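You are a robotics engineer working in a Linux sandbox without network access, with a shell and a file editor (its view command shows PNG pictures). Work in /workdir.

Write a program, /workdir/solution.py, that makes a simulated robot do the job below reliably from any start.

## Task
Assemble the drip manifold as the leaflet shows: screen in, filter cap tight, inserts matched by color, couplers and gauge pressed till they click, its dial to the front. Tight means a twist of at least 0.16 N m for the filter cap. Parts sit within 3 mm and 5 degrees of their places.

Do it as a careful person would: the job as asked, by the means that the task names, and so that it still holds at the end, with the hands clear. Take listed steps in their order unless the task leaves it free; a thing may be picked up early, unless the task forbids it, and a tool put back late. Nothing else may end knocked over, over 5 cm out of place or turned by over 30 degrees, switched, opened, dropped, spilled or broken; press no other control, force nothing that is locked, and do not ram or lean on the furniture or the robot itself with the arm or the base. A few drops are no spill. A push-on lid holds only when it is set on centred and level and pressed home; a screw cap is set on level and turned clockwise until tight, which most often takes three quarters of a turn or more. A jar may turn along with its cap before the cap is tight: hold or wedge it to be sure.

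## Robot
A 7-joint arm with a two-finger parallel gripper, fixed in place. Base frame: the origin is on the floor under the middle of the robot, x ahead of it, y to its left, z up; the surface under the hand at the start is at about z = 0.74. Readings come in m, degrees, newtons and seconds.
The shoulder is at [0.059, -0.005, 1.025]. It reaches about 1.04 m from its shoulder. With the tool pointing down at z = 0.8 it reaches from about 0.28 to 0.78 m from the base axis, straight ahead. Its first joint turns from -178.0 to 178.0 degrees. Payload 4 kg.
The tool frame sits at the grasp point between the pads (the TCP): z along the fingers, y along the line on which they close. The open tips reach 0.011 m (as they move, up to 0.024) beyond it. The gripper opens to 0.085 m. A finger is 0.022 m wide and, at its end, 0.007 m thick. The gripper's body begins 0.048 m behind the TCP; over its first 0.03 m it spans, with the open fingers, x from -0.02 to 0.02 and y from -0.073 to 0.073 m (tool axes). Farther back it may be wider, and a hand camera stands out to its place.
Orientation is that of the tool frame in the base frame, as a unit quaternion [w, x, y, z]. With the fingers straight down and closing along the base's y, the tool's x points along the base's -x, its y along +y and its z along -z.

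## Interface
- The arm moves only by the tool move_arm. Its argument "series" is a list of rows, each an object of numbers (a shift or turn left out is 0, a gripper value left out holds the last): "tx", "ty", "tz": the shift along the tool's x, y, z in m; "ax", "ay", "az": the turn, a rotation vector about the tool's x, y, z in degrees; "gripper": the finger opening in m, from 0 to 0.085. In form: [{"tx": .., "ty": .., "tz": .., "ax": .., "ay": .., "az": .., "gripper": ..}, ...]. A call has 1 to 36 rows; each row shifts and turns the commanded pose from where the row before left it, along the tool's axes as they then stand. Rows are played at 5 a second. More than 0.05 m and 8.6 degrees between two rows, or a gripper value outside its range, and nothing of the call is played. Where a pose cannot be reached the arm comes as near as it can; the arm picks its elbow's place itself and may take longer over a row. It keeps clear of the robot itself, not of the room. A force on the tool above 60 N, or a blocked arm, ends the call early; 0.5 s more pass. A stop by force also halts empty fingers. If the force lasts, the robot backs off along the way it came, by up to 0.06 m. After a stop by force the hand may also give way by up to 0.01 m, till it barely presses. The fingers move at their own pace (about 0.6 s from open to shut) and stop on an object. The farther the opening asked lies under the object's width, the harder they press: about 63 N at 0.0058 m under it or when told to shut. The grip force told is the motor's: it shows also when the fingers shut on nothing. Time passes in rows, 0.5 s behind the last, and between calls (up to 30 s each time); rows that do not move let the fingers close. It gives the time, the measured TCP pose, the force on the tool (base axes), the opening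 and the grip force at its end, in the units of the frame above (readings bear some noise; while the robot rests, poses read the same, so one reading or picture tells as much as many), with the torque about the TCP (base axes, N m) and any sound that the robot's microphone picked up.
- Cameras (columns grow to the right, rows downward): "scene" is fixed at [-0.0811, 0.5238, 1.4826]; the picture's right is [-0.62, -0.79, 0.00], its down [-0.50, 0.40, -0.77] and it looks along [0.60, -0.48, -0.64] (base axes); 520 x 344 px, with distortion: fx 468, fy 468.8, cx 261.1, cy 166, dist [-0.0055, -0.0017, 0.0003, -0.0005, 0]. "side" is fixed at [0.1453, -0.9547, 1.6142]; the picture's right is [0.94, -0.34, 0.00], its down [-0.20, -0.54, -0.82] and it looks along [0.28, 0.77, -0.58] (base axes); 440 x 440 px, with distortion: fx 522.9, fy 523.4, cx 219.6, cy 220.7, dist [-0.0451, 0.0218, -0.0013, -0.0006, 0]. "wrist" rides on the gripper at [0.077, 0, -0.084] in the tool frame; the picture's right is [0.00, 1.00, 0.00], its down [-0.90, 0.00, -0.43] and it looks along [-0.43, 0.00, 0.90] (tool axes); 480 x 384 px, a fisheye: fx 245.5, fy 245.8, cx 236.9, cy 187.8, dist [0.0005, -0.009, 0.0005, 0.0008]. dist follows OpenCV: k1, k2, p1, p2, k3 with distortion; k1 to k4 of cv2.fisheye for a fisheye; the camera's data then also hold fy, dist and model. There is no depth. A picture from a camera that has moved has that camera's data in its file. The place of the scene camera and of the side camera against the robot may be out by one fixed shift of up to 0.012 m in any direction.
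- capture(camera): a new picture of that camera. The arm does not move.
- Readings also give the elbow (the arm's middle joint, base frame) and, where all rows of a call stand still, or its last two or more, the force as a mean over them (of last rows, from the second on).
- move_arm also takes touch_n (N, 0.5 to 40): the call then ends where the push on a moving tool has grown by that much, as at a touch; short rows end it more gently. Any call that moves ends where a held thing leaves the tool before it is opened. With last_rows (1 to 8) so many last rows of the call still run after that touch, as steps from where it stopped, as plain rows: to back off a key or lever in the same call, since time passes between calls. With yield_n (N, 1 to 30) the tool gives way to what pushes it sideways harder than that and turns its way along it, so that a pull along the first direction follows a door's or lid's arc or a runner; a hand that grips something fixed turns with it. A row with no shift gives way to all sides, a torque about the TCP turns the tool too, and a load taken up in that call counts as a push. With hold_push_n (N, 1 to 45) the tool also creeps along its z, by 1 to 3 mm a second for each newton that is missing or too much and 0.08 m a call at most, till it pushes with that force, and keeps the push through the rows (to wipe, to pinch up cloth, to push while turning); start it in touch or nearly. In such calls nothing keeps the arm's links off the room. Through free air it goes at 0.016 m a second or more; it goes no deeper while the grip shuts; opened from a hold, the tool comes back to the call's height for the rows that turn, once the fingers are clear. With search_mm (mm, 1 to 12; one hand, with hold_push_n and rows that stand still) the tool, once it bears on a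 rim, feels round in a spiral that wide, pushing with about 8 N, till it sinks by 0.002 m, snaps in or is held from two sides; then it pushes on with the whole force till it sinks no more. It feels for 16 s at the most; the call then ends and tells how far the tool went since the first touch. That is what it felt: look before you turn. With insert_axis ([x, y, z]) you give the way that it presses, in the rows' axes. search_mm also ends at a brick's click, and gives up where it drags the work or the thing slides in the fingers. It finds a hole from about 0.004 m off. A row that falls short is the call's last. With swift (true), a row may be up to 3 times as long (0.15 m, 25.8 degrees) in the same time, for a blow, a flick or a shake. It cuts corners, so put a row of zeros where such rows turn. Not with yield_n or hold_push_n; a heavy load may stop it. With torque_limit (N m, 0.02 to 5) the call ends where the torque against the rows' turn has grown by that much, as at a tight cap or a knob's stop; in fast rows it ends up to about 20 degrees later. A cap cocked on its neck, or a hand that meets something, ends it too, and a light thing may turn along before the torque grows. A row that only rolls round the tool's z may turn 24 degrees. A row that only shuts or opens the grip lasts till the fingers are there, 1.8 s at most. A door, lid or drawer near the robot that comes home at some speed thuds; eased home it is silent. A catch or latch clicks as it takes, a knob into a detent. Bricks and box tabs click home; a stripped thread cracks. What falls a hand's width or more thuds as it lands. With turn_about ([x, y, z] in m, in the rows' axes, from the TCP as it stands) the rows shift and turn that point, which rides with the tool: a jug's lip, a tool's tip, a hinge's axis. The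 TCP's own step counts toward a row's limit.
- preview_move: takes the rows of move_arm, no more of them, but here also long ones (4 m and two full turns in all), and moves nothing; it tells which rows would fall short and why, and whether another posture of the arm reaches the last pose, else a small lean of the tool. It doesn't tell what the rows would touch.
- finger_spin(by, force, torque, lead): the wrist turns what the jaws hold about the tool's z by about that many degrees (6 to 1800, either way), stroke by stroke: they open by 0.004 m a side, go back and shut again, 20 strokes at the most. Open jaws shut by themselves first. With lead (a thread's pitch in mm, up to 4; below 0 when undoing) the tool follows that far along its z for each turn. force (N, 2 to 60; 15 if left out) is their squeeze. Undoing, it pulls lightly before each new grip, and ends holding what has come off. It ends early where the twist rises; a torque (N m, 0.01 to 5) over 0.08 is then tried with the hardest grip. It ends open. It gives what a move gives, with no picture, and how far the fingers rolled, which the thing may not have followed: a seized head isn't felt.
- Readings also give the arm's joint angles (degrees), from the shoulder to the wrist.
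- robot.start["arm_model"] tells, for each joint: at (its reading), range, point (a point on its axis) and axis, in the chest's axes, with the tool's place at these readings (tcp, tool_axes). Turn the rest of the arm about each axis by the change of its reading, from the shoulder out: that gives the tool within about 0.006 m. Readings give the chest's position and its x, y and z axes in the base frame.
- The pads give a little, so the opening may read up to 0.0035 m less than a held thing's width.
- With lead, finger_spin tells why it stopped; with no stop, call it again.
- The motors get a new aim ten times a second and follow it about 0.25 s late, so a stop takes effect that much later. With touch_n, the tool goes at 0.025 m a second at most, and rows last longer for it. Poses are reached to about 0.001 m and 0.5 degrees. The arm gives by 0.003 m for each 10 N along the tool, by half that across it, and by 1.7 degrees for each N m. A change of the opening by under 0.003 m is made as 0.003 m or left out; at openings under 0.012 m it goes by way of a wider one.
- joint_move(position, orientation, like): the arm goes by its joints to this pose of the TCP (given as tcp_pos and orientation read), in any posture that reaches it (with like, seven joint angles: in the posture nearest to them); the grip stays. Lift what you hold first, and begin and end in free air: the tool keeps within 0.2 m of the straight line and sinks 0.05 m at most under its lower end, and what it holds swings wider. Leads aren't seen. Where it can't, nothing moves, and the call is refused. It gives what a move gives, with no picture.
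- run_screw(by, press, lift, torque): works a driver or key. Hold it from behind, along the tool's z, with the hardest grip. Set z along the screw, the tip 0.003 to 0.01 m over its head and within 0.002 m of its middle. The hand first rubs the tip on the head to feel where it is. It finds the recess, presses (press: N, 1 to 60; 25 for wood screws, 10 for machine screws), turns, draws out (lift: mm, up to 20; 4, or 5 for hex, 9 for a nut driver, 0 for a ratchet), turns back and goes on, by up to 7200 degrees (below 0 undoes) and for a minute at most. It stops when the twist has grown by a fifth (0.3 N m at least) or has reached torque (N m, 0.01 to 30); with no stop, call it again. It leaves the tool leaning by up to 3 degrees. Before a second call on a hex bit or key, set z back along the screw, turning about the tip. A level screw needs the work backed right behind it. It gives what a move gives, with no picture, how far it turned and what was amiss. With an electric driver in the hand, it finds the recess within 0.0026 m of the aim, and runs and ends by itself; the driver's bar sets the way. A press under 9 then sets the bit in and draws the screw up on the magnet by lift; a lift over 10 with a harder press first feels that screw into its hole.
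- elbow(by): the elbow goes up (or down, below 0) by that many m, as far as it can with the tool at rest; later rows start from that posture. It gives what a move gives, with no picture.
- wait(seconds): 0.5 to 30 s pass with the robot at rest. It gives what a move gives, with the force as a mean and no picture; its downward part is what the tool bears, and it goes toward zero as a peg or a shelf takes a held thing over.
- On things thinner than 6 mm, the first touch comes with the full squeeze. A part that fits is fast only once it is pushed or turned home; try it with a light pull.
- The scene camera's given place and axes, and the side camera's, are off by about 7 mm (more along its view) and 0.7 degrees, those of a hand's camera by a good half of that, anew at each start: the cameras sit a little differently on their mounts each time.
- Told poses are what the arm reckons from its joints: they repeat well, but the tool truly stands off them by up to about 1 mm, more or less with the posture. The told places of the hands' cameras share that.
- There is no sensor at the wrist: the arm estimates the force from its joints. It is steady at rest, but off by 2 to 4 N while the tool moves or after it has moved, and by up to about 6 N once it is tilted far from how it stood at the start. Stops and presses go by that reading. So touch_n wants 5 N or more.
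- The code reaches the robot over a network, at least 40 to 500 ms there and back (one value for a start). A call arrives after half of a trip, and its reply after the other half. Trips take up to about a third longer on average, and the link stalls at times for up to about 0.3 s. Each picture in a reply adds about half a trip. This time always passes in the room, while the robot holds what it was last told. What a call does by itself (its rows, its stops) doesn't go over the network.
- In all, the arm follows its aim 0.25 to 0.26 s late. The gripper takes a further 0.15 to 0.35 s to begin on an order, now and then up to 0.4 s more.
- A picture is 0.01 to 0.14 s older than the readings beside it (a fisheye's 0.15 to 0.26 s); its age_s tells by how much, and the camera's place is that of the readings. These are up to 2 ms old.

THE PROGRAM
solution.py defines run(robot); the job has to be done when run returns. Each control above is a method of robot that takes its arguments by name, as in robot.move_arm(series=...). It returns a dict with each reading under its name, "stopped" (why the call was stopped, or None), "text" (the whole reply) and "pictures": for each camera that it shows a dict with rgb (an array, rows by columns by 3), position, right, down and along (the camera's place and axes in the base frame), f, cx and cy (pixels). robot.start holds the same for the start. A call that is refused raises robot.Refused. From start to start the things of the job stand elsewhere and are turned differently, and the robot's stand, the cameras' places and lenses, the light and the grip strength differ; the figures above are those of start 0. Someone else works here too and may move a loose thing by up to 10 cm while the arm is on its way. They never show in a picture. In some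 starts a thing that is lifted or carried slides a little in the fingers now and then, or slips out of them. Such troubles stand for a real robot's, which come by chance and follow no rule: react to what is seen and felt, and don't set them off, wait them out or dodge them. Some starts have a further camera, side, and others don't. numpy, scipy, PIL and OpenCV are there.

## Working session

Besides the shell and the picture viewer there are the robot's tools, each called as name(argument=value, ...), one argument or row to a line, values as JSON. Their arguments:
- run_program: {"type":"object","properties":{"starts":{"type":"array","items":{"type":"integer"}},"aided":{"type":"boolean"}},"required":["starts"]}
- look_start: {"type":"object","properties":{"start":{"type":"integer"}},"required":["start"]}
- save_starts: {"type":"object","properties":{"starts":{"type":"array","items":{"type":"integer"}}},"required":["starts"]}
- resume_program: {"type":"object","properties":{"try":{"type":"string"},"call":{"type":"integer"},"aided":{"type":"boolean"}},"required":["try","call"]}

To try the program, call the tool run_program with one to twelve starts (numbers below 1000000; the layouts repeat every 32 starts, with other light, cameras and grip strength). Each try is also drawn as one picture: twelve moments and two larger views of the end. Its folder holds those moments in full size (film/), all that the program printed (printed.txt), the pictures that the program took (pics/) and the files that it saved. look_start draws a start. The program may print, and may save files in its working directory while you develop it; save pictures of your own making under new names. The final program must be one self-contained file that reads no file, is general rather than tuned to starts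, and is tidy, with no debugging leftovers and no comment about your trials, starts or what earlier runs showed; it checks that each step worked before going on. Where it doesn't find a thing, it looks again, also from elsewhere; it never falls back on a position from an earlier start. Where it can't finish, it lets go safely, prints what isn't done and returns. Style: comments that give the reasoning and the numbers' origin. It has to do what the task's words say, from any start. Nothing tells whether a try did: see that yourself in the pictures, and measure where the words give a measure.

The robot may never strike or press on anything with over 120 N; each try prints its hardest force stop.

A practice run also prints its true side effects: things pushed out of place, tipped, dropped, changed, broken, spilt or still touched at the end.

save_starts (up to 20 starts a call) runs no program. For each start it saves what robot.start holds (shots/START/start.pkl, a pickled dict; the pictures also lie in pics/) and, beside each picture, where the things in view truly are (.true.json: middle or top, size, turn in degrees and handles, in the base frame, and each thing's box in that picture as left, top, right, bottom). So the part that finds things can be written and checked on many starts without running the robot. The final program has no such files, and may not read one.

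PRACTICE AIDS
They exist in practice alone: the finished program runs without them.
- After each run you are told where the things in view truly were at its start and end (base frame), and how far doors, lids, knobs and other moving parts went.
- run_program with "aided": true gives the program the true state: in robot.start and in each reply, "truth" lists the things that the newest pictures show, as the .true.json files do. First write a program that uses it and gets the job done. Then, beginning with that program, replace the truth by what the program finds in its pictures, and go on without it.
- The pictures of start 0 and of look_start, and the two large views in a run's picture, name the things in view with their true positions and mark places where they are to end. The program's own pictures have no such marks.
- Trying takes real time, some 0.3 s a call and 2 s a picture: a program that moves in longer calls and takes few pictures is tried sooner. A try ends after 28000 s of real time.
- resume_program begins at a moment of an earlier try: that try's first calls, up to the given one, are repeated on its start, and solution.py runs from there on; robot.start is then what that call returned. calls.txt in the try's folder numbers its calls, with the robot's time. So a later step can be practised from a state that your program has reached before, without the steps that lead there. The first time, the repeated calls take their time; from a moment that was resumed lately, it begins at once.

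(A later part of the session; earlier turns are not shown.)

```bash
cd /workdir && sed -n 1,420p solution.py
```

```text
"""Assembles the drip manifold: filter screen, filter cap, three inserts, three couplers and the gauge, in that order.

The manifold and its parts are modelled as turned shapes. Colours tell where to start, and a fit of the models' outlines to
the edges in the hand camera's pictures gives their poses to about a millimetre. The manifold doubles as the target that
calibrates that camera. Each part is looked at before it is gripped, in the fingers, and in its port; a step counts as done
when it was felt or heard to be fast and a picture shows it at home. Lengths are in m and angles in degrees, unless noted.
"""
import copy
import functools
import itertools
import math

import cv2
import numpy as np
from scipy.spatial.transform import Rotation

# ---- Geometry and the arm's kinematics

X, Y, UP = np.eye(3)
WRIST_TO_TCP = 0.31  # from the sixth joint's axis, by the arm's model
MOST_STRETCH = 0.988  # leaves 9 mm, as that model is good to 6 mm


def turn(axis, degrees):
    return cv2.Rodrigues(np.asarray(axis, float) * math.radians(degrees))[0]


def rotvec(R):
    return Rotation.from_matrix(R).as_rotvec()


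def unit(v):
    return np.asarray(v, float) / np.linalg.norm(v)


def heading(degrees):
    return np.array([math.cos(math.radians(degrees)), math.sin(math.radians(degrees)), 0.0])


def bearing(v):
    return math.degrees(math.atan2(v[1], v[0]))


def wrap(degrees):
    return (degrees + 180.0) % 360.0 - 180.0


def hand(side, lean=0.0):
    """Tool axes with the jaws closing level and the camera on the bearing `side`.

    With a positive lean the wrist swings over to that bearing, so the camera comes down."""
    x = heading(side)
    return np.column_stack([x, np.cross(-UP, x), -UP]) @ turn(Y, -lean)


class Kinematics:
    """The arm as robot.start["arm_model"] describes it."""

    def __init__(self, start):
        model = start["arm_model"]
        chest, axes = np.array(start["chest position"]), np.array(start["chest axes"]).T
        self.at = np.array(model["at"])
        self.range = np.array(model["range"])
        self.points = chest + np.array(model["point"]) @ axes.T
        self.axes = np.array([unit(axes @ a) for a in model["axis"]])
        self.tcp = chest + axes @ model["tcp"]
        self.tool = axes @ np.array(model["tool_axes"]).T
        self.shoulder = np.array([*self.points[0, :2], self.points[1, 2]])
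        self.reach = sum(np.linalg.norm(self.points[j + 2] - self.points[j]) for j in (1, 3))

    def forward(self, q):
        """Tool position and axes, and each joint's point and axis."""
        R, t, points, axes = np.eye(3), np.zeros(3), [], []
        for point, axis, angle in zip(self.points, self.axes, q - self.at):
            points.append(R @ point + t)
            axes.append(R @ axis)
            step = turn(axis, angle)
            R, t = R @ step, t + R @ (point - step @ point)
        return R @ self.tcp + t, R @ self.tool, np.array(points), np.array(axes)

    def stretch(self, p, R):
        """The wrist's distance as a share of the arm's length; inf within 0.2 m of the first axis, where the stand is."""
        wrist = p - WRIST_TO_TCP * R[:, 2] - self.shoulder
        return np.linalg.norm(wrist) / self.reach if np.linalg.norm(wrist[:2]) > 0.2 else np.inf

    def solve(self, p, R, swivel):
        """Joint angles for a pose with the third joint (the elbow's swivel) at a given angle, or None."""
        wrist = p - WRIST_TO_TCP * R[:, 2] - self.shoulder
        q = np.array([bearing(wrist) + 0.6 * swivel, 35, swivel, 85, 0, 60, wrap(bearing(R[:, 0]) - bearing(wrist))])
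        free = [0, 1, 3, 4, 5, 6]
        for _ in range(30):
            here, tool, points, axes = self.forward(q)
            error = np.r_[p - here, 0.3 * rotvec(R @ tool.T)]
            if np.linalg.norm(error) < 2e-4:
                return wrap(q)
            J = np.vstack([np.cross(axes, here - points).T, 0.3 * axes.T])[:, free]
            step = np.degrees(np.linalg.solve(J.T @ J + 1e-4 * np.eye(6), J.T @ error))
            q[free] += step * min(1.0, 25.0 / np.abs(step).max())
        return None

    def posture(self, p, R):
        """Joint angles with room to spare, elbow up if possible, or None.

        Swivelling the elbow helps the last joint when the camera faces the robot. A wrist that is
        nearly straight (sixth joint under 15 degrees) can't follow straight lines."""
        for swivel in (0.0, 40.0, -40.0) if self.stretch(p, R) < MOST_STRETCH else ():
            q = self.solve(p, R, swivel)
            if q is None:
                return None
            room = np.minimum(q - self.range[:, 0], self.range[:, 1] - q)
            if room.min() > 5 and room[6] > 10 and q[5] > 15 and abs(q[4]) < 110:
                return q
        return None


# ---- Pictures

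# The hand camera's told place in the tool frame (columns: right, down, along).
MOUNT_AT = np.array([0.0769, 0.0, -0.0844])
MOUNT_AXES = np.column_stack([[0.0, 1.0, 0.0], unit([-0.9026, 0.0, -0.4304]), unit([-0.4304, 0.0, 0.9026])])

# What a pixel can look like. The coloured looks have a range of hue (degrees, in log colour against the table)
# and a least strength, which is low for green because the hose is dull.
LOOKS = PLAIN, DARK, VOID, LIGHT, RED, ORANGE, YELLOW, GREEN, BLUE = range(9)
HUES = {RED: (-30, 42, 0.5), ORANGE: (42, 69, 0.5), YELLOW: (69, 105, 0.5), GREEN: (145, 205, 0.3), BLUE: (220, 285, 0.5)}


class View:
    """One picture and its camera. `mount` (shift, rotation vector) corrects a hand camera's told place."""

    def __init__(self, picture, mount=None):
        self.rgb = picture["rgb"].astype(np.float32)
        self.opponent = self.rgb @ OPPONENT.T
        self.free = np.zeros(self.rgb.shape[:2], bool)
        self.free[3:-3, 3:-3] = True
        self.f = np.array([picture["f"], picture.get("fy", picture["f"])])
        self.centre = np.array([picture["cx"], picture["cy"]])
        self.dist = np.array(picture.get("dist", np.zeros(5)), float)
        self.fisheye = picture.get("model") == "fisheye"
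        if self.fisheye:  # its image circle ends 62 degrees off the axis
            rows, columns = np.indices(self.free.shape)
            self.free &= np.hypot(columns - self.centre[0], rows - self.centre[1]) < 1.06 * self.f[0]
        told = np.column_stack([picture["right"], picture["down"], picture["along"]])
        self.axes = Rotation.from_matrix(told).as_matrix()
        self.eye = np.array(picture["position"], float)
        self.tool = self.axes @ MOUNT_AXES.T
        self.tcp = self.eye - self.tool @ MOUNT_AT
        if mount is not None:
            self.remount(mount)
        self.looks = self.classify()

    def remount(self, mount):
        self.eye = self.tcp + self.tool @ (MOUNT_AT + mount[:3])
        self.axes = self.tool @ cv2.Rodrigues(np.array(mount[3:], float))[0] @ MOUNT_AXES

    def project(self, points):
        c = (np.asarray(points, float) - self.eye) @ self.axes
        k = self.dist
        if self.fisheye:
            across = np.maximum(np.hypot(c[..., 0], c[..., 1]), 1e-9)
            t = np.arctan2(across, c[..., 2])
            s = np.minimum(t * t, 2.5)
            xy = c[..., :2] * (t * (1 + s * (k[0] + s * (k[1] + s * (k[2] + s * k[3])))) / across)[..., None]
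        else:
            depth = np.maximum(c[..., 2], 1e-3)
            x, y = c[..., 0] / depth, c[..., 1] / depth
            s = np.minimum(x * x + y * y, 1.5)
            gain = 1 + s * (k[0] + s * (k[1] + s * k[4]))
            xy = np.stack([x * gain + 2 * k[2] * x * y + k[3] * (s + 2 * x * x),
                           y * gain + 2 * k[3] * x * y + k[2] * (s + 2 * y * y)], -1)
        return xy * self.f + self.centre

    def rays(self, pixels):
        xy = (np.asarray(pixels, float) - self.centre) / self.f
        seen = np.maximum(np.linalg.norm(xy, axis=-1), 1e-9)
        k, t = self.dist, seen
        for _ in range(6):
            s = t * t
            higher = k[2] + s * k[3] if self.fisheye else k[4]
            t = seen / (1 + s * (k[0] + s * (k[1] + s * higher)))
        t = t if self.fisheye else np.arctan(t)
        c = np.concatenate([xy * (np.sin(t) / seen)[..., None], np.cos(t)[..., None]], -1)
        return c @ self.axes.T

    def on_level(self, pixels, z):
        """Where the rays through these pixels meet the level plane at height z."""
        d = self.rays(pixels)
        return self.eye + d * ((z - self.eye[2]) / np.minimum(d[..., 2], -1e-3))[..., None]

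    def shows(self, pixels):
        """Which of these pixels lie in the picture and are not covered by the hand."""
        return self.at(self.free, pixels)

    def faces(self, point):
        """Whether it shows this point from above; at under 30 degrees, too much else gets in the way."""
        return bool(self.shows(self.project(point))) and unit(point - self.eye)[2] < -0.5

    def classify(self):
        """Each pixel's look, judged against the table so that exposure and colour cast drop out."""
        smooth = cv2.GaussianBlur(self.rgb, (0, 0), 0.7)
        rows, columns = smooth.shape[:2]
        grid = np.stack(np.meshgrid(np.arange(0, columns, 4), np.arange(0, rows, 4)), -1)
        colours = smooth[::4, ::4][self.rays(grid)[..., 2] < -0.45]
        # The table fills most of a downward view, and is brighter than the hand and the parts.
        brightness = colours.sum(1)
        low, high = np.percentile(brightness, [50, 85])
        table = np.median(colours[(brightness >= low) & (brightness <= high)], 0)
        r, g, b = np.moveaxis(np.log((smooth + 8) / (table + 8)), -1, 0)
        self.shade, self.warmth = (r + g + b) / 3, (r + g) / 2 - b
        looks = np.full((rows, columns), PLAIN)
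        looks[self.shade < -0.55] = DARK
        looks[self.shade < -2.0] = VOID  # black plastic reads down to -1.5, the inside of the cap about -2.5
        looks[(self.shade > -0.1) & (self.warmth < -0.06)] = LIGHT
        hue, strength = np.degrees(np.arctan2(self.warmth, r - g)), np.hypot(self.warmth, r - g)
        for look, (first, last, least) in HUES.items():
            looks[(strength > least) & ((hue - first) % 360 < last - first)] = look
        return looks

    def cover(self, hulls, margin=2):
        """Marks the pixels behind these convex sets of points as hidden."""
        hidden = np.zeros(self.free.shape, np.uint8)
        for points in hulls:
            cv2.fillConvexPoly(hidden, cv2.convexHull(np.round(self.project(points)).astype(np.int32)), 1)
        self.free = self.free & (cv2.dilate(hidden, np.ones((2 * margin + 1,) * 2, np.uint8)) == 0)

    def at(self, image, pixels):
        u, v = np.moveaxis(np.round(pixels).astype(int), -1, 0)
        return image[np.clip(v, 0, image.shape[0] - 1), np.clip(u, 0, image.shape[1] - 1)]

    def blobs(self, look):
        """Centre and area (px) of each patch with this look."""
        masks, found = [((self.looks == look) & self.free).astype(np.uint8)], []
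        if look == DARK:
            # Shadows keep the table's warm colour and black plastic doesn't. It runs into the grey plate at
            # some levels of darkness and falls apart at others, so several are tried.
            black = self.free & ((self.looks == VOID) | (self.looks == DARK) & (self.warmth < -0.04))
            masks = [cv2.morphologyEx((black & (self.shade < level)).astype(np.uint8), cv2.MORPH_OPEN, np.ones((4, 4)))
                     for level in (-0.6, -0.85, -1.1)]
        for mask in masks:
            _, _, stats, centres = cv2.connectedComponentsWithStats(mask)
            found += [(centre, area) for centre, area in zip(centres[1:], stats[1:, cv2.CC_STAT_AREA])
                      if area >= 6 and all(np.linalg.norm(centre - other) > 2 for other, _ in found)]
        return found


# ---- Shapes, and their fit to pictures

# Each surface's typical colour (RGB, with the table at "ground") and the looks that it may have.
# The screen's two yellow ends are separate patches in a picture, so each has a paint of its own.
UNCOLOURED = (PLAIN, DARK, VOID, LIGHT)
PAINTS = dict(
    ground=((140, 130, 112), UNCOLOURED), wood=((120, 95, 65), UNCOLOURED), plate=((92, 90, 88), UNCOLOURED),
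    grey=((115, 112, 115), UNCOLOURED), mesh=((125, 120, 120), UNCOLOURED), screw=((88, 68, 40), UNCOLOURED),
    white=((205, 195, 190), (LIGHT, PLAIN)), black=((45, 43, 43), (DARK,)), hole=((35, 33, 33), (DARK, VOID)),
    bore=((12, 12, 12), (DARK, VOID)), yellow=((190, 147, 27), (YELLOW,)), yellow_foot=((190, 147, 27), (YELLOW,)),
    orange=((150, 68, 25), (ORANGE,)), brass=((135, 90, 18), (YELLOW,)), brass_hole=((60, 35, 5), (YELLOW, DARK, VOID)),
    red=((160, 42, 38), (RED,)), green=((35, 125, 50), (GREEN,)), blue=((45, 75, 165), (BLUE,)))
PAINT = {name: i for i, name in enumerate(PAINTS)}
PAINT_LOOKS = np.array([[look in looks for look in LOOKS] for _, looks in PAINTS.values()])
# Brightness counts less, as shading changes it too; then red against green, and yellow against blue.
OPPONENT = np.array([[0.25, 0.25, 0.25], [0.71, -0.71, 0.0], [0.41, 0.41, -0.82]], np.float32)
PAINT_COLOURS = np.array([rgb for rgb, _ in PAINTS.values()], np.float32) @ OPPONENT.T


def frame_along(axis):
    """Axes whose z is `axis`; x is level where that decides anything."""
    z = unit(axis)
    x = unit(np.cross(UP, z)) if abs(z[2]) < 0.99 else unit(np.cross(Y, z))
    return np.column_stack([x, np.cross(z, x), z])


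class Block:
    """An obstacle: a box (three half sizes) or a cylinder about its own z (radius and half length)."""

    def __init__(self, R, centre, half):
        self.R, self.centre, self.half = R, np.asarray(centre, float), np.asarray(half, float)

    def distance(self, points):
        """From each point to its surface; below 0 inside."""
        x, y, z = np.abs(self.R.T @ (points - self.centre).T)
        beyond = [a - b for a, b in zip((x, y, z) if len(self.half) == 3 else (np.sqrt(x * x + y * y), z), self.half)]
        return np.sqrt(sum(np.maximum(a, 0) ** 2 for a in beyond)) + np.minimum(functools.reduce(np.maximum, beyond), 0)


class Solid:
    """A turned shape. Its profile lists (radius, height, paint of the stretch that starts there) in mm."""

    def __init__(self, profile, at=(0, 0, 0), axis=UP):
        self.r = np.array([p[0] for p in profile]) / 1000
        self.h = np.array([p[1] for p in profile]) / 1000
        self.paint = np.array([PAINT[p[2]] for p in profile[:-1]])
        self.at, self.axes = np.array(at) / 1000, frame_along(axis)

    def block(self, R, p):
        """The cylinder that encloses it, for a thing with the pose R, p."""
        middle = self.at + self.axes[:, 2] * (self.h.max() + self.h.min()) / 2
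        return Block(R @ self.axes, p + R @ middle, [self.r.max(), np.ptp(self.h) / 2])

    def cast(self, eye, rays):
        """Distance to the first surface along each ray (inf for a miss), and that surface's paint."""
        o, d = (eye - self.at) @ self.axes, (rays @ self.axes)[:, None, :]
        r, h, dr, dh = self.r[:-1], self.h[:-1], np.diff(self.r), np.diff(self.h)
        flat = np.abs(dh) < 1e-6
        with np.errstate(all="ignore"):
            slope = dr / np.where(flat, 1.0, dh)
            base, grow = r + slope * (o[2] - h), slope * d[..., 2]
            a = d[..., 0] ** 2 + d[..., 1] ** 2 - grow ** 2
            b = o[0] * d[..., 0] + o[1] * d[..., 1] - base * grow
            root = np.sqrt(b * b - a * (o[0] ** 2 + o[1] ** 2 - base ** 2))
            t = np.where(flat, (h - o[2]) / d[..., 2], np.stack([(-b - root) / a, (-b + root) / a]))
            radius = np.hypot(o[0] + t * d[..., 0], o[1] + t * d[..., 1])
            share = np.where(flat, (radius - r) / dr, (o[2] + t * d[..., 2] - h) / dh)
            t = np.where((share >= 0) & (share <= 1) & (t > 0), t, np.inf).min(0)
        return t.min(1), self.paint[t.argmin(1)]

    def lines(self, eye, spacing):
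        """Points and tangents on all rims and on the lines where the sides turn away from the eye."""
        o = (eye - self.at) @ self.axes
        points, tangents = [], []
        for r, h in zip(self.r, self.h):
            a = np.linspace(0, 2 * math.pi, int(2 * math.pi * r / spacing), endpoint=False)
            points.append(np.column_stack([r * np.cos(a), r * np.sin(a), np.full_like(a, h)]))
            tangents.append(np.column_stack([-np.sin(a), np.cos(a), 0 * a]))
        for r, h, dr, dh in zip(self.r, self.h, np.diff(self.r), np.diff(self.h)):
            cosine = (r + dr / dh * (o[2] - h)) / math.hypot(o[0], o[1]) if abs(dh) > 1e-6 else 2.0
            count = int(math.hypot(dr, dh) / spacing)
            for sign in (-1, 1) if abs(cosine) < 1 and count else ():
                a = math.atan2(o[1], o[0]) + sign * math.acos(cosine)
                out, share = np.array([math.cos(a), math.sin(a), 0.0]), (np.arange(count)[:, None] + 0.5) / count
                points.append((r + dr * share) * out + (h + dh * share) * UP)
                tangents.append(np.tile(unit(dr * out + dh * UP), (count, 1)))
        return np.vstack(points) @ self.axes.T + self.at, np.vstack(tangents) @ self.axes.T


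class Shape:
    """A thing made of turned shapes, seen against a `ground` paint."""

    def __init__(self, solids, ground="ground"):
        self.solids, self.ground = solids, PAINT[ground]
        self.skin = np.vstack([s.lines(s.at + s.axes[:, 0], 0.005)[0] for s in solids])

    def cast(self, eye, rays):
        depth, paint = np.full(len(rays), np.inf), np.full(len(rays), self.ground)
        for solid in self.solids:
            t, p = solid.cast(eye, rays)
            depth, paint = np.minimum(t, depth), np.where(t < depth, p, paint)
        return depth, paint

    def paints(self, view, R, p, pixels):
        return self.cast((view.eye - p) @ R, view.rays(pixels) @ R)[1]

    def render(self, view, R, p):
        """The pixels that it covers (of a grid of about 28 by 28), their paints and the area of one grid cell."""
        corners = view.project(self.skin @ R.T + p)
        low, high = corners.min(0), corners.max(0)
        step = max(0.7, math.sqrt(np.prod(high - low)) / 28)
        pixels = np.stack(np.meshgrid(*(np.arange(a + step / 2, b, step) for a, b in zip(low, high))), -1).reshape(-1, 2)
        paints = self.paints(view, R, p, pixels)
        return pixels[paints != self.ground], paints[paints != self.ground], step * step

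    def match(self, view, R, p):
        """How well the picture's colours bear it out (0 to 1); 0 if less than half of it is in view."""
        pixels, paints, _ = self.render(view, R, p)
        shown = view.shows(pixels)
        if shown.sum() <= 0.5 * len(shown):
            return 0.0
        pixels, paints = pixels[shown], paints[shown]
        right = PAINT_LOOKS[paints, view.at(view.looks, pixels)]
        # Every paint has to be right, a small one nearly as much as a large one.
        kinds, counts = np.unique(paints, return_counts=True)
        shares = [0.1 + 0.9 * right[paints == kind].mean() for kind in kinds]
        return float(np.exp(np.average(np.log(shares), weights=np.sqrt(counts))))

    def outline(self, view, R, p):
        """The visible borders between paints: points (own frame), pixels, normals and the step in colour."""
        eye = (view.eye - p) @ R
        parts = [s.lines(eye, 2.0 * np.linalg.norm(eye - s.at) / view.f[0]) for s in self.solids]
        points, tangents = np.vstack([a for a, _ in parts]), np.vstack([b for _, b in parts])
        pixels = view.project(points @ R.T + p)
        along = view.project((points + 1e-4 * tangents) @ R.T + p) - pixels
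        normals = along[:, ::-1] * [1, -1] / np.maximum(np.linalg.norm(along, axis=1), 1e-9)[:, None]
        distance = np.linalg.norm(points - eye, axis=1)
        keep = view.shows(pixels) & (self.cast(eye, (points - eye) / distance[:, None])[0] > distance - 5e-4)
        points, pixels, normals = points[keep], pixels[keep], normals[keep]
        # A border counts where the paints differ right at it and each lasts for 1.5 px, the width of the blur.
        far_in, near_in, near_out, far_out = (self.paints(view, R, p, pixels + k * normals) for k in (-1.5, -0.15, 0.15, 1.5))
        step = PAINT_COLOURS[far_out] - PAINT_COLOURS[far_in]
        keep = (far_in == near_in) & (far_out == near_out) & (np.linalg.norm(step, axis=1) > 15)
        return points[keep], pixels[keep], normals[keep], step[keep]


def sample(image, pixels):
    pixels = np.asarray(pixels, np.float32)
    flat = pixels.reshape(-1, 1, 2) if pixels.ndim == 2 else pixels
    out = cv2.remap(image, flat[..., 0], flat[..., 1], cv2.INTER_CUBIC, borderMode=cv2.BORDER_REPLICATE)
    return out.reshape(pixels.shape[:-1] + image.shape[2:])


def find_edges(view, pixels, normals, step, reach):
    """Offset of the expected colour step along each normal (px), and its contrast as a share of the typical one."""
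    if not len(pixels):
        return np.zeros(0), np.zeros(0)
    offsets = np.arange(-reach - 1.5, reach + 1.51, 0.5)
    size = np.linalg.norm(step, axis=1)
    colours = sample(view.opponent, pixels[:, None] + offsets[:, None] * normals[:, None])
    profile = np.einsum("nkc,nc->nk", colours, step / size[:, None] ** 2)
    # In the hand's shadow all steps are smaller: scale by the brighter side, against the typical table.
    profile *= np.clip(PAINT_COLOURS[0, 0] / np.maximum(colours[..., 0].max(1), 1.0), 0.7, 2.5)[:, None]
    rise, offsets = profile[:, 4:] - profile[:, :-4], offsets[2:-2]
    best = 1 + np.argmax(rise[:, 1:-1] * np.exp(-0.5 * (offsets[1:-1] / reach) ** 2), axis=1)
    before, peak, after = (rise[np.arange(len(rise)), best + k] for k in (-1, 0, 1))
    bend = np.minimum(before - 2 * peak + after, -1e-6)
    between = 0.5 * (before - after) / bend
    return offsets[best] + 0.5 * np.clip(between, -1, 1), np.where(np.abs(between) <= 1, np.maximum(peak, 0), 0)


def fit_edges(sights, x, spread, reaches=(8, 5, 3, 2, 2)):
    """Least squares of outlines against the pictures' edges, starting at x and held to it within `spread`.

    sights(x) lists (shape, view, axes, position). Returns x and the share of the outlines that lies on an edge."""
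```

run_program(
  starts=[3204,7013,15210,22223,48081,90034,131093,246807,360025,512027,700030,888800],
)

```text
start 3204: the program ran to its end; ended at 917 s after 371 calls; force stops 0; side effects: none; picture: runs/036_start3204/film.png
truly, at the start (base frame, m): filter screen middle [0.508, 0.425, 0.775], turned -66.0 degrees; red flow insert middle [0.661, -0.13, 0.761], turned -91.0 degrees; green flow insert middle [0.569, -0.128, 0.761], turned -91.0 degrees; blue flow insert middle [0.615, -0.129, 0.761], turned -91.0 degrees; filter cap middle [0.688, 0.444, 0.762], turned -68.0 degrees; pressure gauge middle [0.713, -0.131, 0.781], turned -91.0 degrees; hose coupler middle [0.555, -0.209, 0.756], turned -96.0 degrees; hose coupler middle [0.592, -0.266, 0.768], turned -97.0 degrees; hose coupler middle [0.741, -0.254, 0.756], turned -29.0 degrees; drip manifold middle [0.64, 0.14, 0.779], turned -90.0 degrees
truly, at the end (base frame, m): filter screen middle [0.639, 0.265, 0.807], turned -79.0 degrees; red flow insert middle [0.64, 0.11, 0.816], turned -61.0 degrees; green flow insert middle [0.64, 0.045, 0.816], turned -76.0 degrees; blue flow insert middle [0.64, -0.02, 0.816], turned -76.0 degrees; filter cap middle [0.64, 0.265, 0.826], turned -63.0 degrees; pressure gauge middle [0.64, 0.185, 0.828], turned -91.0 degrees; hose coupler middle [0.64, 0.11, 0.826], turned 30.0 degrees; hose coupler middle [0.64, 0.045, 0.826], turned -7.0 degrees; hose coupler middle [0.64, -0.02, 0.826], turned -166.0 degrees; drip manifold middle [0.64, 0.14, 0.779], turned -90.0 degrees; leaflet middle [0.929, 0.054, 0.873], turned -79.0 degrees; parts holder middle [0.641, -0.129, 0.751], turned -91.0 degrees
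filter screen fitted
filter cap fitted
red insert fitted
green insert fitted
blue insert fitted
hose coupler fitted
hose coupler fitted
hose coupler fitted
pressure gauge fitted

start 7013: the program ran to its end; ended at 752 s after 310 calls; force stops 0; side effects: none; picture: runs/036_start7013/film.png
truly, at the start (base frame, m): filter screen middle [0.491, 0.408, 0.775], turned -4.0 degrees; red flow insert middle [0.67, -0.123, 0.761], turned -92.0 degrees; green flow insert middle [0.578, -0.12, 0.761], turned -92.0 degrees; blue flow insert middle [0.624, -0.122, 0.761], turned -92.0 degrees; filter cap middle [0.616, 0.402, 0.762], turned -80.0 degrees; pressure gauge middle [0.722, -0.125, 0.781], turned -92.0 degrees; hose coupler middle [0.463, -0.158, 0.768], turned -77.0 degrees; hose coupler middle [0.628, -0.238, 0.756], turned -128.0 degrees; hose coupler middle [0.742, -0.237, 0.768], turned -111.0 degrees; drip manifold middle [0.59, 0.14, 0.779], turned -90.0 degrees
truly, at the end (base frame, m): filter screen middle [0.589, 0.265, 0.807], turned -19.0 degrees; red flow insert middle [0.59, 0.11, 0.816], turned -61.0 degrees; green flow insert middle [0.59, 0.045, 0.816], turned -76.0 degrees; blue flow insert middle [0.59, -0.02, 0.816], turned -77.0 degrees; filter cap middle [0.59, 0.265, 0.826], turned -75.0 degrees; pressure gauge middle [0.59, 0.185, 0.828], turned -89.0 degrees; hose coupler middle [0.59, 0.11, 0.826], turned -47.0 degrees; hose coupler middle [0.59, 0.045, 0.826], turned 164.0 degrees; hose coupler middle [0.59, -0.02, 0.826], turned -50.0 degrees; drip manifold middle [0.59, 0.14, 0.779], turned -90.0 degrees; leaflet middle [0.906, 0.029, 0.873], turned -77.0 degrees; parts holder middle [0.65,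 -0.122, 0.751], turned -92.0 degrees
filter screen fitted
filter cap fitted
red insert fitted
green insert fitted
blue insert fitted
hose coupler fitted
hose coupler fitted
hose coupler fitted
pressure gauge fitted

start 15210: the program ran to its end; ended at 847 s after 338 calls; force stops 0; side effects: none; picture: runs/036_start15210/film.png
truly, at the start (base frame, m): filter screen middle [0.453, 0.309, 0.775], turned -94.0 degrees; red flow insert middle [0.593, -0.132, 0.761], turned -90.0 degrees; green flow insert middle [0.501, -0.132, 0.761], turned -90.0 degrees; blue flow insert middle [0.547, -0.132, 0.761], turned -90.0 degrees; filter cap middle [0.643, 0.4, 0.762], turned -85.0 degrees; pressure gauge middle [0.645, -0.132, 0.781], turned -90.0 degrees; hose coupler middle [0.515, -0.212, 0.768], turned -98.0 degrees; hose coupler middle [0.718, -0.127, 0.768], turned -85.0 degrees; hose coupler middle [0.698, -0.208, 0.756], turned 16.0 degrees; parts holder middle [0.573, -0.132, 0.751], turned -90.0 degrees; drip manifold middle [0.59, 0.14, 0.779], turned -90.0 degrees
truly, at the end (base frame, m): filter screen middle [0.589, 0.265, 0.807], turned -109.0 degrees; red flow insert middle [0.59, 0.11, 0.816], turned -60.0 degrees; green flow insert middle [0.59, 0.045, 0.816], turned -75.0 degrees; blue flow insert middle [0.59, -0.019, 0.816], turned -74.0 degrees; filter cap middle [0.59, 0.265, 0.826], turned -83.0 degrees; pressure gauge middle [0.59, 0.185, 0.828], turned -90.0 degrees; hose coupler middle [0.59, 0.11, 0.826], turned -53.0 degrees; hose coupler middle [0.59, -0.02, 0.826], turned 171.0 degrees; hose coupler middle [0.59, 0.045, 0.826], turned -179.0 degrees; drip manifold middle [0.59, 0.14, 0.779], turned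 -90.0 degrees; leaflet middle [0.906, 0.047, 0.873], turned -105.0 degrees; parts holder middle [0.572, -0.133, 0.751], turned -90.0 degrees
filter screen fitted
filter cap fitted
red insert fitted
green insert fitted
blue insert fitted
hose coupler fitted
hose coupler fitted
hose coupler fitted
pressure gauge fitted

start 22223: the program ran to its end; ended at 814 s after 371 calls; force stops 0; side effects: none; picture: runs/036_start22223/film.png
truly, at the start (base frame, m): filter screen middle [0.525, 0.397, 0.775], turned -18.0 degrees; red flow insert middle [0.705, -0.124, 0.761], turned -94.0 degrees; green flow insert middle [0.613, -0.117, 0.761], turned -94.0 degrees; blue flow insert middle [0.659, -0.121, 0.761], turned -94.0 degrees; filter cap middle [0.671, 0.412, 0.762], turned -86.0 degrees; pressure gauge middle [0.757, -0.128, 0.781], turned -94.0 degrees; hose coupler middle [0.587, -0.224, 0.768], turned -61.0 degrees; hose coupler middle [0.67, -0.233, 0.756], turned 24.0 degrees; hose coupler middle [0.738, -0.198, 0.768], turned -65.0 degrees; parts holder middle [0.685, -0.123, 0.751], turned -94.0 degrees
truly, at the end (base frame, m): filter screen middle [0.639, 0.265, 0.807], turned -34.0 degrees; red flow insert middle [0.64, 0.11, 0.816], turned -64.0 degrees; green flow insert middle [0.64, 0.045, 0.816], turned -79.0 degrees; blue flow insert middle [0.64, -0.02, 0.816], turned -80.0 degrees; filter cap middle [0.639, 0.265, 0.826], turned -79.0 degrees; pressure gauge middle [0.64, 0.185, 0.828], turned -91.0 degrees; hose coupler middle [0.64, 0.11, 0.826], turned -21.0 degrees; hose coupler middle [0.64, 0.045, 0.826], turned 178.0 degrees; hose coupler middle [0.64, -0.02, 0.826], turned 55.0 degrees; drip manifold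 middle [0.64, 0.14, 0.779], turned -90.0 degrees; leaflet middle [0.924, -0.003, 0.873], turned -83.0 degrees; parts holder middle [0.684, -0.123, 0.751], turned -94.0 degrees
filter screen fitted
filter cap fitted
red insert fitted
green insert fitted
blue insert fitted
hose coupler fitted
hose coupler fitted
hose coupler fitted
pressure gauge fitted

start 48081: the program ran to its end; ended at 615 s after 293 calls; force stops 0; side effects: none; picture: runs/036_start48081/film.png
truly, at the start (base frame, m): filter screen middle [0.416, 0.375, 0.775], turned 112.0 degrees; red flow insert middle [0.667, -0.024, 0.761], turned -81.0 degrees; green flow insert middle [0.576, -0.038, 0.761], turned -81.0 degrees; blue flow insert middle [0.622, -0.031, 0.761], turned -81.0 degrees; filter cap middle [0.568, 0.543, 0.762], turned -97.0 degrees; pressure gauge middle [0.719, -0.016, 0.781], turned -81.0 degrees; hose coupler middle [0.38, -0.078, 0.768], turned -73.0 degrees; hose coupler middle [0.543, -0.153, 0.768], turned -100.0 degrees; hose coupler middle [0.637, -0.16, 0.768], turned -112.0 degrees; drip manifold middle [0.54, 0.24, 0.779], turned -90.0 degrees
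truly, at the end (base frame, m): filter screen middle [0.539, 0.365, 0.807], turned 97.0 degrees; red flow insert middle [0.54, 0.21, 0.816], turned -50.0 degrees; green flow insert middle [0.54, 0.146, 0.816], turned -66.0 degrees; blue flow insert middle [0.54, 0.08, 0.816], turned -66.0 degrees; filter cap middle [0.539, 0.365, 0.826], turned -108.0 degrees; pressure gauge middle [0.539, 0.285, 0.828], turned -90.0 degrees; hose coupler middle [0.54, 0.21, 0.826], turned -28.0 degrees; hose coupler middle [0.54, 0.145, 0.826], turned -25.0 degrees; hose coupler middle [0.54, 0.08, 0.826], turned -37.0 degrees; drip manifold middle [0.54, 0.24, 0.779], turned -90.0 degrees; leaflet middle [0.866, 0.177, 0.873], turned -91.0 degrees; parts holder middle [0.647, -0.027, 0.751], turned -81.0 degrees
filter screen fitted
filter cap fitted
red insert fitted
green insert fitted
blue insert fitted
hose coupler fitted
hose coupler fitted
hose coupler fitted
pressure gauge fitted

start 90034: the program ran to its end; ended at 645 s after 281 calls; force stops 0; side effects: none; picture: runs/036_start90034/film.png
truly, at the start (base frame, m): filter screen middle [0.623, 0.269, 0.775], turned -129.0 degrees; red flow insert middle [0.599, -0.141, 0.761], turned -86.0 degrees; green flow insert middle [0.508, -0.147, 0.761], turned -86.0 degrees; blue flow insert middle [0.554, -0.144, 0.761], turned -86.0 degrees; filter cap middle [0.557, 0.474, 0.762], turned 25.0 degrees; pressure gauge middle [0.651, -0.137, 0.781], turned -86.0 degrees; hose coupler middle [0.438, -0.178, 0.768], turned -111.0 degrees; hose coupler middle [0.513, -0.269, 0.768], turned -89.0 degrees; hose coupler middle [0.638, -0.264, 0.768], turned -92.0 degrees; parts holder middle [0.579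, -0.142, 0.751], turned -86.0 degrees; drip manifold middle [0.54, 0.14, 0.779], turned -90.0 degrees
truly, at the end (base frame, m): filter screen middle [0.541, 0.265, 0.807], turned -134.0 degrees; red flow insert middle [0.54, 0.11, 0.816], turned -57.0 degrees; green flow insert middle [0.54, 0.046, 0.816], turned -72.0 degrees; blue flow insert middle [0.54, -0.02, 0.816], turned -72.0 degrees; filter cap middle [0.54, 0.265, 0.826], turned 4.0 degrees; pressure gauge middle [0.54, 0.185, 0.828], turned -91.0 degrees; hose coupler middle [0.54, 0.11, 0.826], turned -66.0 degrees; hose coupler middle [0.54, 0.045, 0.826], turned 0.0 degrees; hose coupler middle [0.54, -0.02, 0.826], turned -123.0 degrees; drip manifold middle [0.54, 0.14, 0.779], turned -90.0 degrees; leaflet middle [0.828, 0.066, 0.873], turned -91.0 degrees; parts holder middle [0.579, -0.142, 0.751], turned -86.0 degrees
filter screen fitted
filter cap fitted
red insert fitted
green insert fitted
blue insert fitted
hose coupler fitted
hose coupler fitted
hose coupler fitted
pressure gauge fitted

start 131093: the program ran to its end; ended at 770 s after 345 calls; force stops 0; side effects: none; picture: runs/036_start131093/film.png
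truly, at the start (base frame, m): filter screen middle [0.485, 0.395, 0.775], turned -152.0 degrees; red flow insert middle [0.619, -0.024, 0.761], turned -94.0 degrees; green flow insert middle [0.527, -0.018, 0.761], turned -94.0 degrees; blue flow insert middle [0.573, -0.021, 0.761], turned -94.0 degrees; filter cap middle [0.627, 0.537, 0.762], turned -18.0 degrees; pressure gauge middle [0.671, -0.028, 0.781], turned -94.0 degrees; hose coupler middle [0.46, -0.065, 0.768], turned -92.0 degrees; hose coupler middle [0.592, -0.173, 0.756], turned 169.0 degrees; hose coupler middle [0.679, -0.117, 0.768], turned -62.0 degrees
truly, at the end (base frame, m): filter screen middle [0.589, 0.365, 0.807], turned -167.0 degrees; red flow insert middle [0.59, 0.21, 0.816], turned -81.0 degrees; green flow insert middle [0.59, 0.145, 0.816], turned -81.0 degrees; blue flow insert middle [0.59, 0.08, 0.816], turned -80.0 degrees; filter cap middle [0.59, 0.365, 0.826], turned -44.0 degrees; pressure gauge middle [0.59, 0.285, 0.828], turned -90.0 degrees; hose coupler middle [0.59, 0.21, 0.826], turned -77.0 degrees; hose coupler middle [0.59, 0.145, 0.826], turned -179.0 degrees; hose coupler middle [0.59, 0.08, 0.826], turned 24.0 degrees; drip manifold middle [0.59, 0.24, 0.779], turned -90.0 degrees; leaflet middle [0.908, 0.18, 0.873], turned -96.0 degrees; parts holder middle [0.599, -0.023, 0.751], turned -94.0 degrees
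filter screen fitted
filter cap fitted
red insert fitted
green insert fitted
blue insert fitted
  the hose coupler is not where it was
hose coupler fitted
hose coupler fitted
hose coupler fitted
pressure gauge fitted

start 246807: the program ran to its end; ended at 811 s after 314 calls; force stops 0; side effects: none; picture: runs/036_start246807/film.png
truly, at the start (base frame, m): filter screen middle [0.555, 0.378, 0.775], turned 175.0 degrees; red flow insert middle [0.692, -0.181, 0.761], turned -95.0 degrees; green flow insert middle [0.6, -0.172, 0.761], turned -95.0 degrees; blue flow insert middle [0.646, -0.177, 0.761], turned -95.0 degrees; filter cap middle [0.692, 0.419, 0.762], turned -3.0 degrees; pressure gauge middle [0.743, -0.186, 0.781], turned -95.0 degrees; hose coupler middle [0.499, -0.262, 0.768], turned -65.0 degrees; hose coupler middle [0.607, -0.26, 0.756], turned 180.0 degrees; hose coupler middle [0.702, -0.246, 0.768], turned -95.0 degrees; drip manifold middle [0.64, 0.09, 0.779], turned -90.0 degrees
truly, at the end (base frame, m): filter screen middle [0.64, 0.215, 0.807], turned 160.0 degrees; red flow insert middle [0.64, 0.061, 0.816], turned -80.0 degrees; green flow insert middle [0.64, -0.005, 0.816], turned -77.0 degrees; blue flow insert middle [0.64, -0.07, 0.816], turned -78.0 degrees; filter cap middle [0.64, 0.216, 0.826], turned -17.0 degrees; pressure gauge middle [0.64, 0.136, 0.828], turned -90.0 degrees; hose coupler middle [0.64, 0.061, 0.826], turned -36.0 degrees; hose coupler middle [0.64, -0.004, 0.826], turned -180.0 degrees; hose coupler middle [0.64, -0.069, 0.826], turned -64.0 degrees; drip manifold middle [0.64, 0.091, 0.779], turned -90.0 degrees; leaflet middle [0.898, 0.032, 0.873], turned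 -92.0 degrees; parts holder middle [0.671, -0.179, 0.751], turned -95.0 degrees
filter screen fitted
filter cap fitted
red insert fitted
green insert fitted
blue insert fitted
hose coupler fitted
hose coupler fitted
hose coupler fitted
pressure gauge fitted

start 360025: the program ran to its end; ended at 691 s after 330 calls; force stops 0; side effects: none; picture: runs/036_start360025/film.png
truly, at the start (base frame, m): filter screen middle [0.478, 0.502, 0.775], turned -52.0 degrees; red flow insert middle [0.625, -0.064, 0.761], turned -91.0 degrees; green flow insert middle [0.533, -0.063, 0.761], turned -91.0 degrees; blue flow insert middle [0.579, -0.063, 0.761], turned -91.0 degrees; filter cap middle [0.64, 0.502, 0.762], turned 149.0 degrees; pressure gauge middle [0.677, -0.065, 0.781], turned -91.0 degrees; hose coupler middle [0.518, -0.149, 0.768], turned -71.0 degrees; hose coupler middle [0.605, -0.185, 0.756], turned -100.0 degrees; hose coupler middle [0.688, -0.151, 0.756], turned 165.0 degrees; parts holder middle [0.605, -0.064, 0.751], turned -91.0 degrees
truly, at the end (base frame, m): filter screen middle [0.59, 0.315, 0.807], turned -72.0 degrees; red flow insert middle [0.59, 0.16, 0.816], turned -75.0 degrees; green flow insert middle [0.59, 0.095, 0.816], turned -61.0 degrees; blue flow insert middle [0.59, 0.03, 0.816], turned -90.0 degrees; filter cap middle [0.59, 0.315, 0.826], turned 140.0 degrees; pressure gauge middle [0.59, 0.235, 0.828], turned -90.0 degrees; hose coupler middle [0.59, 0.16, 0.826], turned -40.0 degrees; hose coupler middle [0.59, 0.095, 0.826], turned -180.0 degrees; hose coupler middle [0.59, 0.03, 0.826], turned -164.0 degrees; drip manifold middle [0.59, 0.19, 0.779], turned -90.0 degrees;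 parts holder middle [0.604, -0.064, 0.751], turned -91.0 degrees; leaflet middle [0.905, 0.078, 0.873], turned -110.0 degrees
filter screen fitted
filter cap fitted
red insert fitted
green insert fitted
blue insert fitted
hose coupler fitted
hose coupler fitted
hose coupler fitted
pressure gauge fitted

start 512027: the program ran to its end; ended at 809 s after 383 calls; force stops 0; side effects: none; picture: runs/036_start512027/film.png
truly, at the start (base frame, m): filter screen middle [0.473, 0.526, 0.775], turned 151.0 degrees; red flow insert middle [0.556, -0.021, 0.761], turned -84.0 degrees; green flow insert middle [0.464, -0.031, 0.761], turned -84.0 degrees; blue flow insert middle [0.51, -0.026, 0.761], turned -84.0 degrees; filter cap middle [0.549, 0.56, 0.762], turned -92.0 degrees; pressure gauge middle [0.607, -0.015, 0.781], turned -84.0 degrees; hose coupler middle [0.419, -0.136, 0.756], turned 107.0 degrees; hose coupler middle [0.554, -0.185, 0.756], turned 133.0 degrees; hose coupler middle [0.658, -0.134, 0.756], turned -80.0 degrees; drip manifold middle [0.54, 0.24, 0.779], turned -90.0 degrees; parts holder middle [0.536, -0.023, 0.751], turned -84.0 degrees; leaflet middle [0.849, 0.115, 0.873], turned -80.0 degrees
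truly, at the end (base frame, m): filter screen middle [0.541, 0.365, 0.807], turned 136.0 degrees; red flow insert middle [0.54, 0.21, 0.816], turned -53.0 degrees; green flow insert middle [0.54, 0.145, 0.816], turned -68.0 degrees; blue flow insert middle [0.54, 0.08, 0.816], turned -68.0 degrees; filter cap middle [0.54, 0.365, 0.826], turned -102.0 degrees; pressure gauge middle [0.54, 0.285, 0.828], turned -90.0 degrees; hose coupler middle [0.54, 0.21, 0.826], turned 28.0 degrees; hose coupler middle [0.54, 0.145, 0.826], turned -143.0 degrees; hose coupler middle [0.54, 0.08, 0.826], turned -165.0 degrees; drip manifold middle [0.54, 0.24, 0.779], turned -90.0 degrees; leaflet middle [0.849, 0.115, 0.873], turned -80.0 degrees; parts holder middle [0.536, -0.023, 0.751], turned -84.0 degrees
filter screen fitted
filter cap fitted
red insert fitted
green insert fitted
blue insert fitted
hose coupler fitted
  the hose coupler is not where it was
hose coupler fitted
hose coupler fitted
pressure gauge fitted

start 700030: the program ran to its end; ended at 961 s after 444 calls; force stops 0; side effects: none; picture: runs/036_start700030/film.png
truly, at the start (base frame, m): filter screen middle [0.46, 0.343, 0.775], turned -65.0 degrees; red flow insert middle [0.634, -0.127, 0.761], turned -93.0 degrees; green flow insert middle [0.542, -0.121, 0.761], turned -93.0 degrees; blue flow insert middle [0.588, -0.124, 0.761], turned -93.0 degrees; filter cap middle [0.644, 0.411, 0.762], turned -98.0 degrees; pressure gauge middle [0.686, -0.13, 0.781], turned -93.0 degrees; hose coupler middle [0.455, -0.121, 0.756], turned -11.0 degrees; hose coupler middle [0.556, -0.214, 0.768], turned -56.0 degrees; hose coupler middle [0.725, -0.218, 0.756], turned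 -122.0 degrees; parts holder middle [0.614, -0.125, 0.751], turned -93.0 degrees
truly, at the end (base frame, m): filter screen middle [0.59, 0.266, 0.807], turned -80.0 degrees; red flow insert middle [0.59, 0.11, 0.816], turned -62.0 degrees; green flow insert middle [0.59, 0.045, 0.816], turned -75.0 degrees; blue flow insert middle [0.59, -0.02, 0.816], turned -78.0 degrees; filter cap middle [0.59, 0.265, 0.826], turned -115.0 degrees; pressure gauge middle [0.59, 0.185, 0.828], turned -90.0 degrees; hose coupler middle [0.59, 0.11, 0.826], turned 30.0 degrees; hose coupler middle [0.59, 0.045, 0.826], turned 33.0 degrees; hose coupler middle [0.59, -0.02, 0.826], turned -170.0 degrees; drip manifold middle [0.59, 0.14, 0.779], turned -90.0 degrees; leaflet middle [0.893, 0.063, 0.873], turned -82.0 degrees; parts holder middle [0.613, -0.125, 0.751], turned -93.0 degrees
filter screen fitted
filter cap fitted
red insert fitted
green insert fitted
blue insert fitted
hose coupler fitted
hose coupler fitted
hose coupler fitted
  the pressure gauge has swung round in the fingers
  the pressure gauge has swung round in the fingers
pressure gauge fitted

start 888800: the program ran to its end; ended at 648 s after 298 calls; force stops 0; side effects: none; picture: runs/036_start888800/film.png
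truly, at the start (base frame, m): filter screen middle [0.4, 0.317, 0.775], turned -75.0 degrees; red flow insert middle [0.617, -0.185, 0.761], turned -93.0 degrees; green flow insert middle [0.525, -0.18, 0.761], turned -93.0 degrees; blue flow insert middle [0.571, -0.182, 0.761], turned -93.0 degrees; filter cap middle [0.575, 0.398, 0.762], turned -109.0 degrees; pressure gauge middle [0.669, -0.188, 0.781], turned -93.0 degrees; hose coupler middle [0.395, -0.164, 0.768], turned -59.0 degrees; hose coupler middle [0.583, -0.303, 0.768], turned -82.0 degrees; hose coupler middle [0.762, -0.253, 0.768], turned -59.0 degrees; drip manifold middle [0.54, 0.09, 0.779], turned -90.0 degrees
truly, at the end (base frame, m): filter screen middle [0.54, 0.215, 0.807], turned -90.0 degrees; red flow insert middle [0.54, 0.06, 0.816], turned -78.0 degrees; green flow insert middle [0.54, -0.005, 0.816], turned -76.0 degrees; blue flow insert middle [0.54, -0.07, 0.816], turned -93.0 degrees; filter cap middle [0.54, 0.215, 0.826], turned -108.0 degrees; pressure gauge middle [0.54, 0.135, 0.828], turned -91.0 degrees; hose coupler middle [0.54, 0.06, 0.826], turned -30.0 degrees; hose coupler middle [0.54, -0.005, 0.826], turned -111.0 degrees; hose coupler middle [0.54, -0.07, 0.826], turned 7.0 degrees; drip manifold middle [0.54, 0.09, 0.779], turned -90.0 degrees; leaflet middle [0.853, 0.027, 0.873], turned -77.0 degrees; parts holder middle [0.596, -0.184, 0.751], turned -93.0 degrees
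filter screen fitted
filter cap fitted
red insert fitted
green insert fitted
blue insert fitted
hose coupler fitted
hose coupler fitted
hose coupler fitted
pressure gauge fitted
```

View /workdir/runs/036_start700030/film.png

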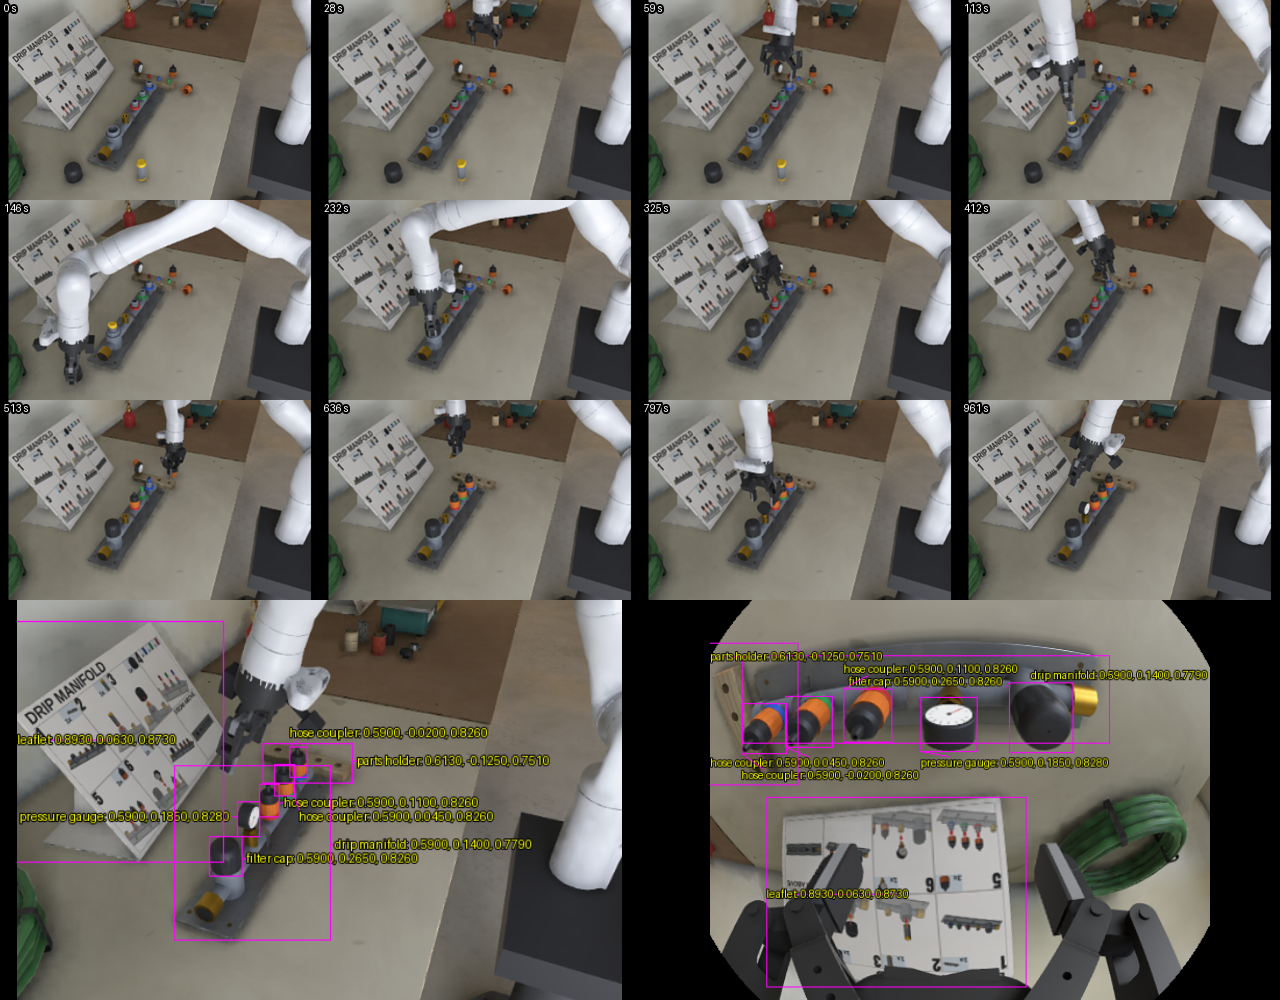

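```bash
cd /workdir && ls runs/036_start700030 && tail -130 runs/036_start700030/calls.txt | cut -c1-170; ls runs/036_start700030/pics | grep png | tail -50
```

```text
calls.txt
film
film.png
pics
printed.txt
solution.py
314 646.5 s move_arm
315 651.7 s move_arm
316 653.0 s move_arm
317 654.4 s move_arm
318 655.8 s move_arm
319 657.2 s move_arm
320 658.8 s joint_move
321 663.3 s joint_move
322 664.1 s joint_move
323 665.2 s wait
324 665.3 s capture
325 680.4 s joint_move
326 681.5 s wait
327 681.6 s capture
328 683.2 s joint_move
329 695.0 s joint_move
330 695.9 s joint_move
331 697.0 s wait
332 697.1 s capture
333 699.3 s move_arm
334 710.5 s joint_move
335 711.6 s wait
336 711.7 s capture
337 717.3 s joint_move
338 718.4 s wait
339 718.5 s capture
340 724.8 s joint_move
341 725.9 s wait
342 726.0 s capture
343 740.5 s move_arm
344 744.8 s joint_move
345 745.9 s wait
346 746.0 s capture
347 747.0 s move_arm
348 751.6 s move_arm
349 752.7 s wait
350 752.7 s capture
351 753.8 s move_arm
352 755.9 s move_arm
353 757.6 s move_arm
354 759.5 s joint_move
355 766.2 s joint_move
356 767.3 s joint_move
357 768.4 s wait
358 768.5 s capture
359 769.8 s move_arm
360 773.2 s move_arm
361 774.8 s move_arm
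362 776.0 s move_arm
363 777.4 s move_arm
364 778.4 s joint_move
365 783.7 s joint_move
366 784.6 s joint_move
367 785.7 s wait
368 785.8 s capture
369 787.9 s move_arm
370 788.9 s joint_move
371 793.5 s joint_move
372 794.4 s joint_move
373 795.5 s wait
374 795.6 s capture
375 796.6 s move_arm
376 798.6 s move_arm
377 799.7 s wait
378 799.8 s capture
379 801.2 s move_arm
380 802.4 s move_arm
381 807.7 s joint_move
382 808.8 s wait
383 808.9 s capture
384 814.4 s joint_move
385 815.4 s move_arm
386 820.6 s move_arm
387 822.0 s move_arm
388 823.4 s move_arm
389 824.8 s move_arm
390 826.3 s move_arm
391 827.6 s joint_move
392 832.1 s joint_move
393 833.0 s joint_move
394 834.1 s wait
395 834.3 s capture
396 849.4 s joint_move
397 850.5 s wait
398 850.5 s capture
399 852.2 s joint_move
400 863.9 s joint_move
401 864.8 s joint_move
402 865.9 s wait
403 866.0 s capture
404 868.2 s move_arm
405 879.4 s joint_move
406 880.5 s wait
407 880.5 s capture
408 886.1 s joint_move
409 887.2 s wait
410 887.3 s capture
411 893.6 s joint_move
412 894.7 s wait
413 894.8 s capture
414 907.4 s move_arm
415 908.8 s joint_move
416 909.8 s wait
417 909.9 s capture
418 911.0 s move_arm
419 913.8 s move_arm
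420 914.8 s wait
421 914.9 s capture
422 917.1 s move_arm
423 918.7 s move_arm
424 924.1 s joint_move
425 925.2 s wait
426 925.3 s capture
427 926.7 s move_arm
428 929.9 s move_arm
429 932.5 s move_arm
430 934.2 s move_arm
431 935.4 s move_arm
432 936.6 s move_arm
433 937.6 s move_arm
434 939.4 s move_arm
435 941.0 s move_arm
436 943.5 s move_arm
437 945.3 s move_arm
438 946.3 s move_arm
439 948.1 s move_arm
440 957.2 s joint_move
441 958.2 s wait
442 958.3 s capture
443 960.5 s move_arm
165_wrist.png
176_wrist.png
183_wrist.png
187_wrist.png
193_wrist.png
203_wrist.png
210_wrist.png
214_wrist.png
224_wrist.png
234_wrist.png
239_wrist.png
243_wrist.png
259_wrist.png
263_wrist.png
267_wrist.png
274_wrist.png
284_wrist.png
290_wrist.png
294_wrist.png
301_wrist.png
310_wrist.png
314_wrist.png
318_wrist.png
334_wrist.png
338_wrist.png
342_wrist.png
349_wrist.png
361_wrist.png
365_wrist.png
370_wrist.png
374_wrist.png
378_wrist.png
381_wrist.png
385_wrist.png
389_wrist.png
398_wrist.png
408_wrist.png
414_wrist.png
419_wrist.png
424_wrist.png
436_wrist.png
440_wrist.png
445_wrist.png
449_wrist.png
452_wrist.png
456_wrist.png
460_wrist.png
464_wrist.png
469_wrist.png
486_wrist.png
```

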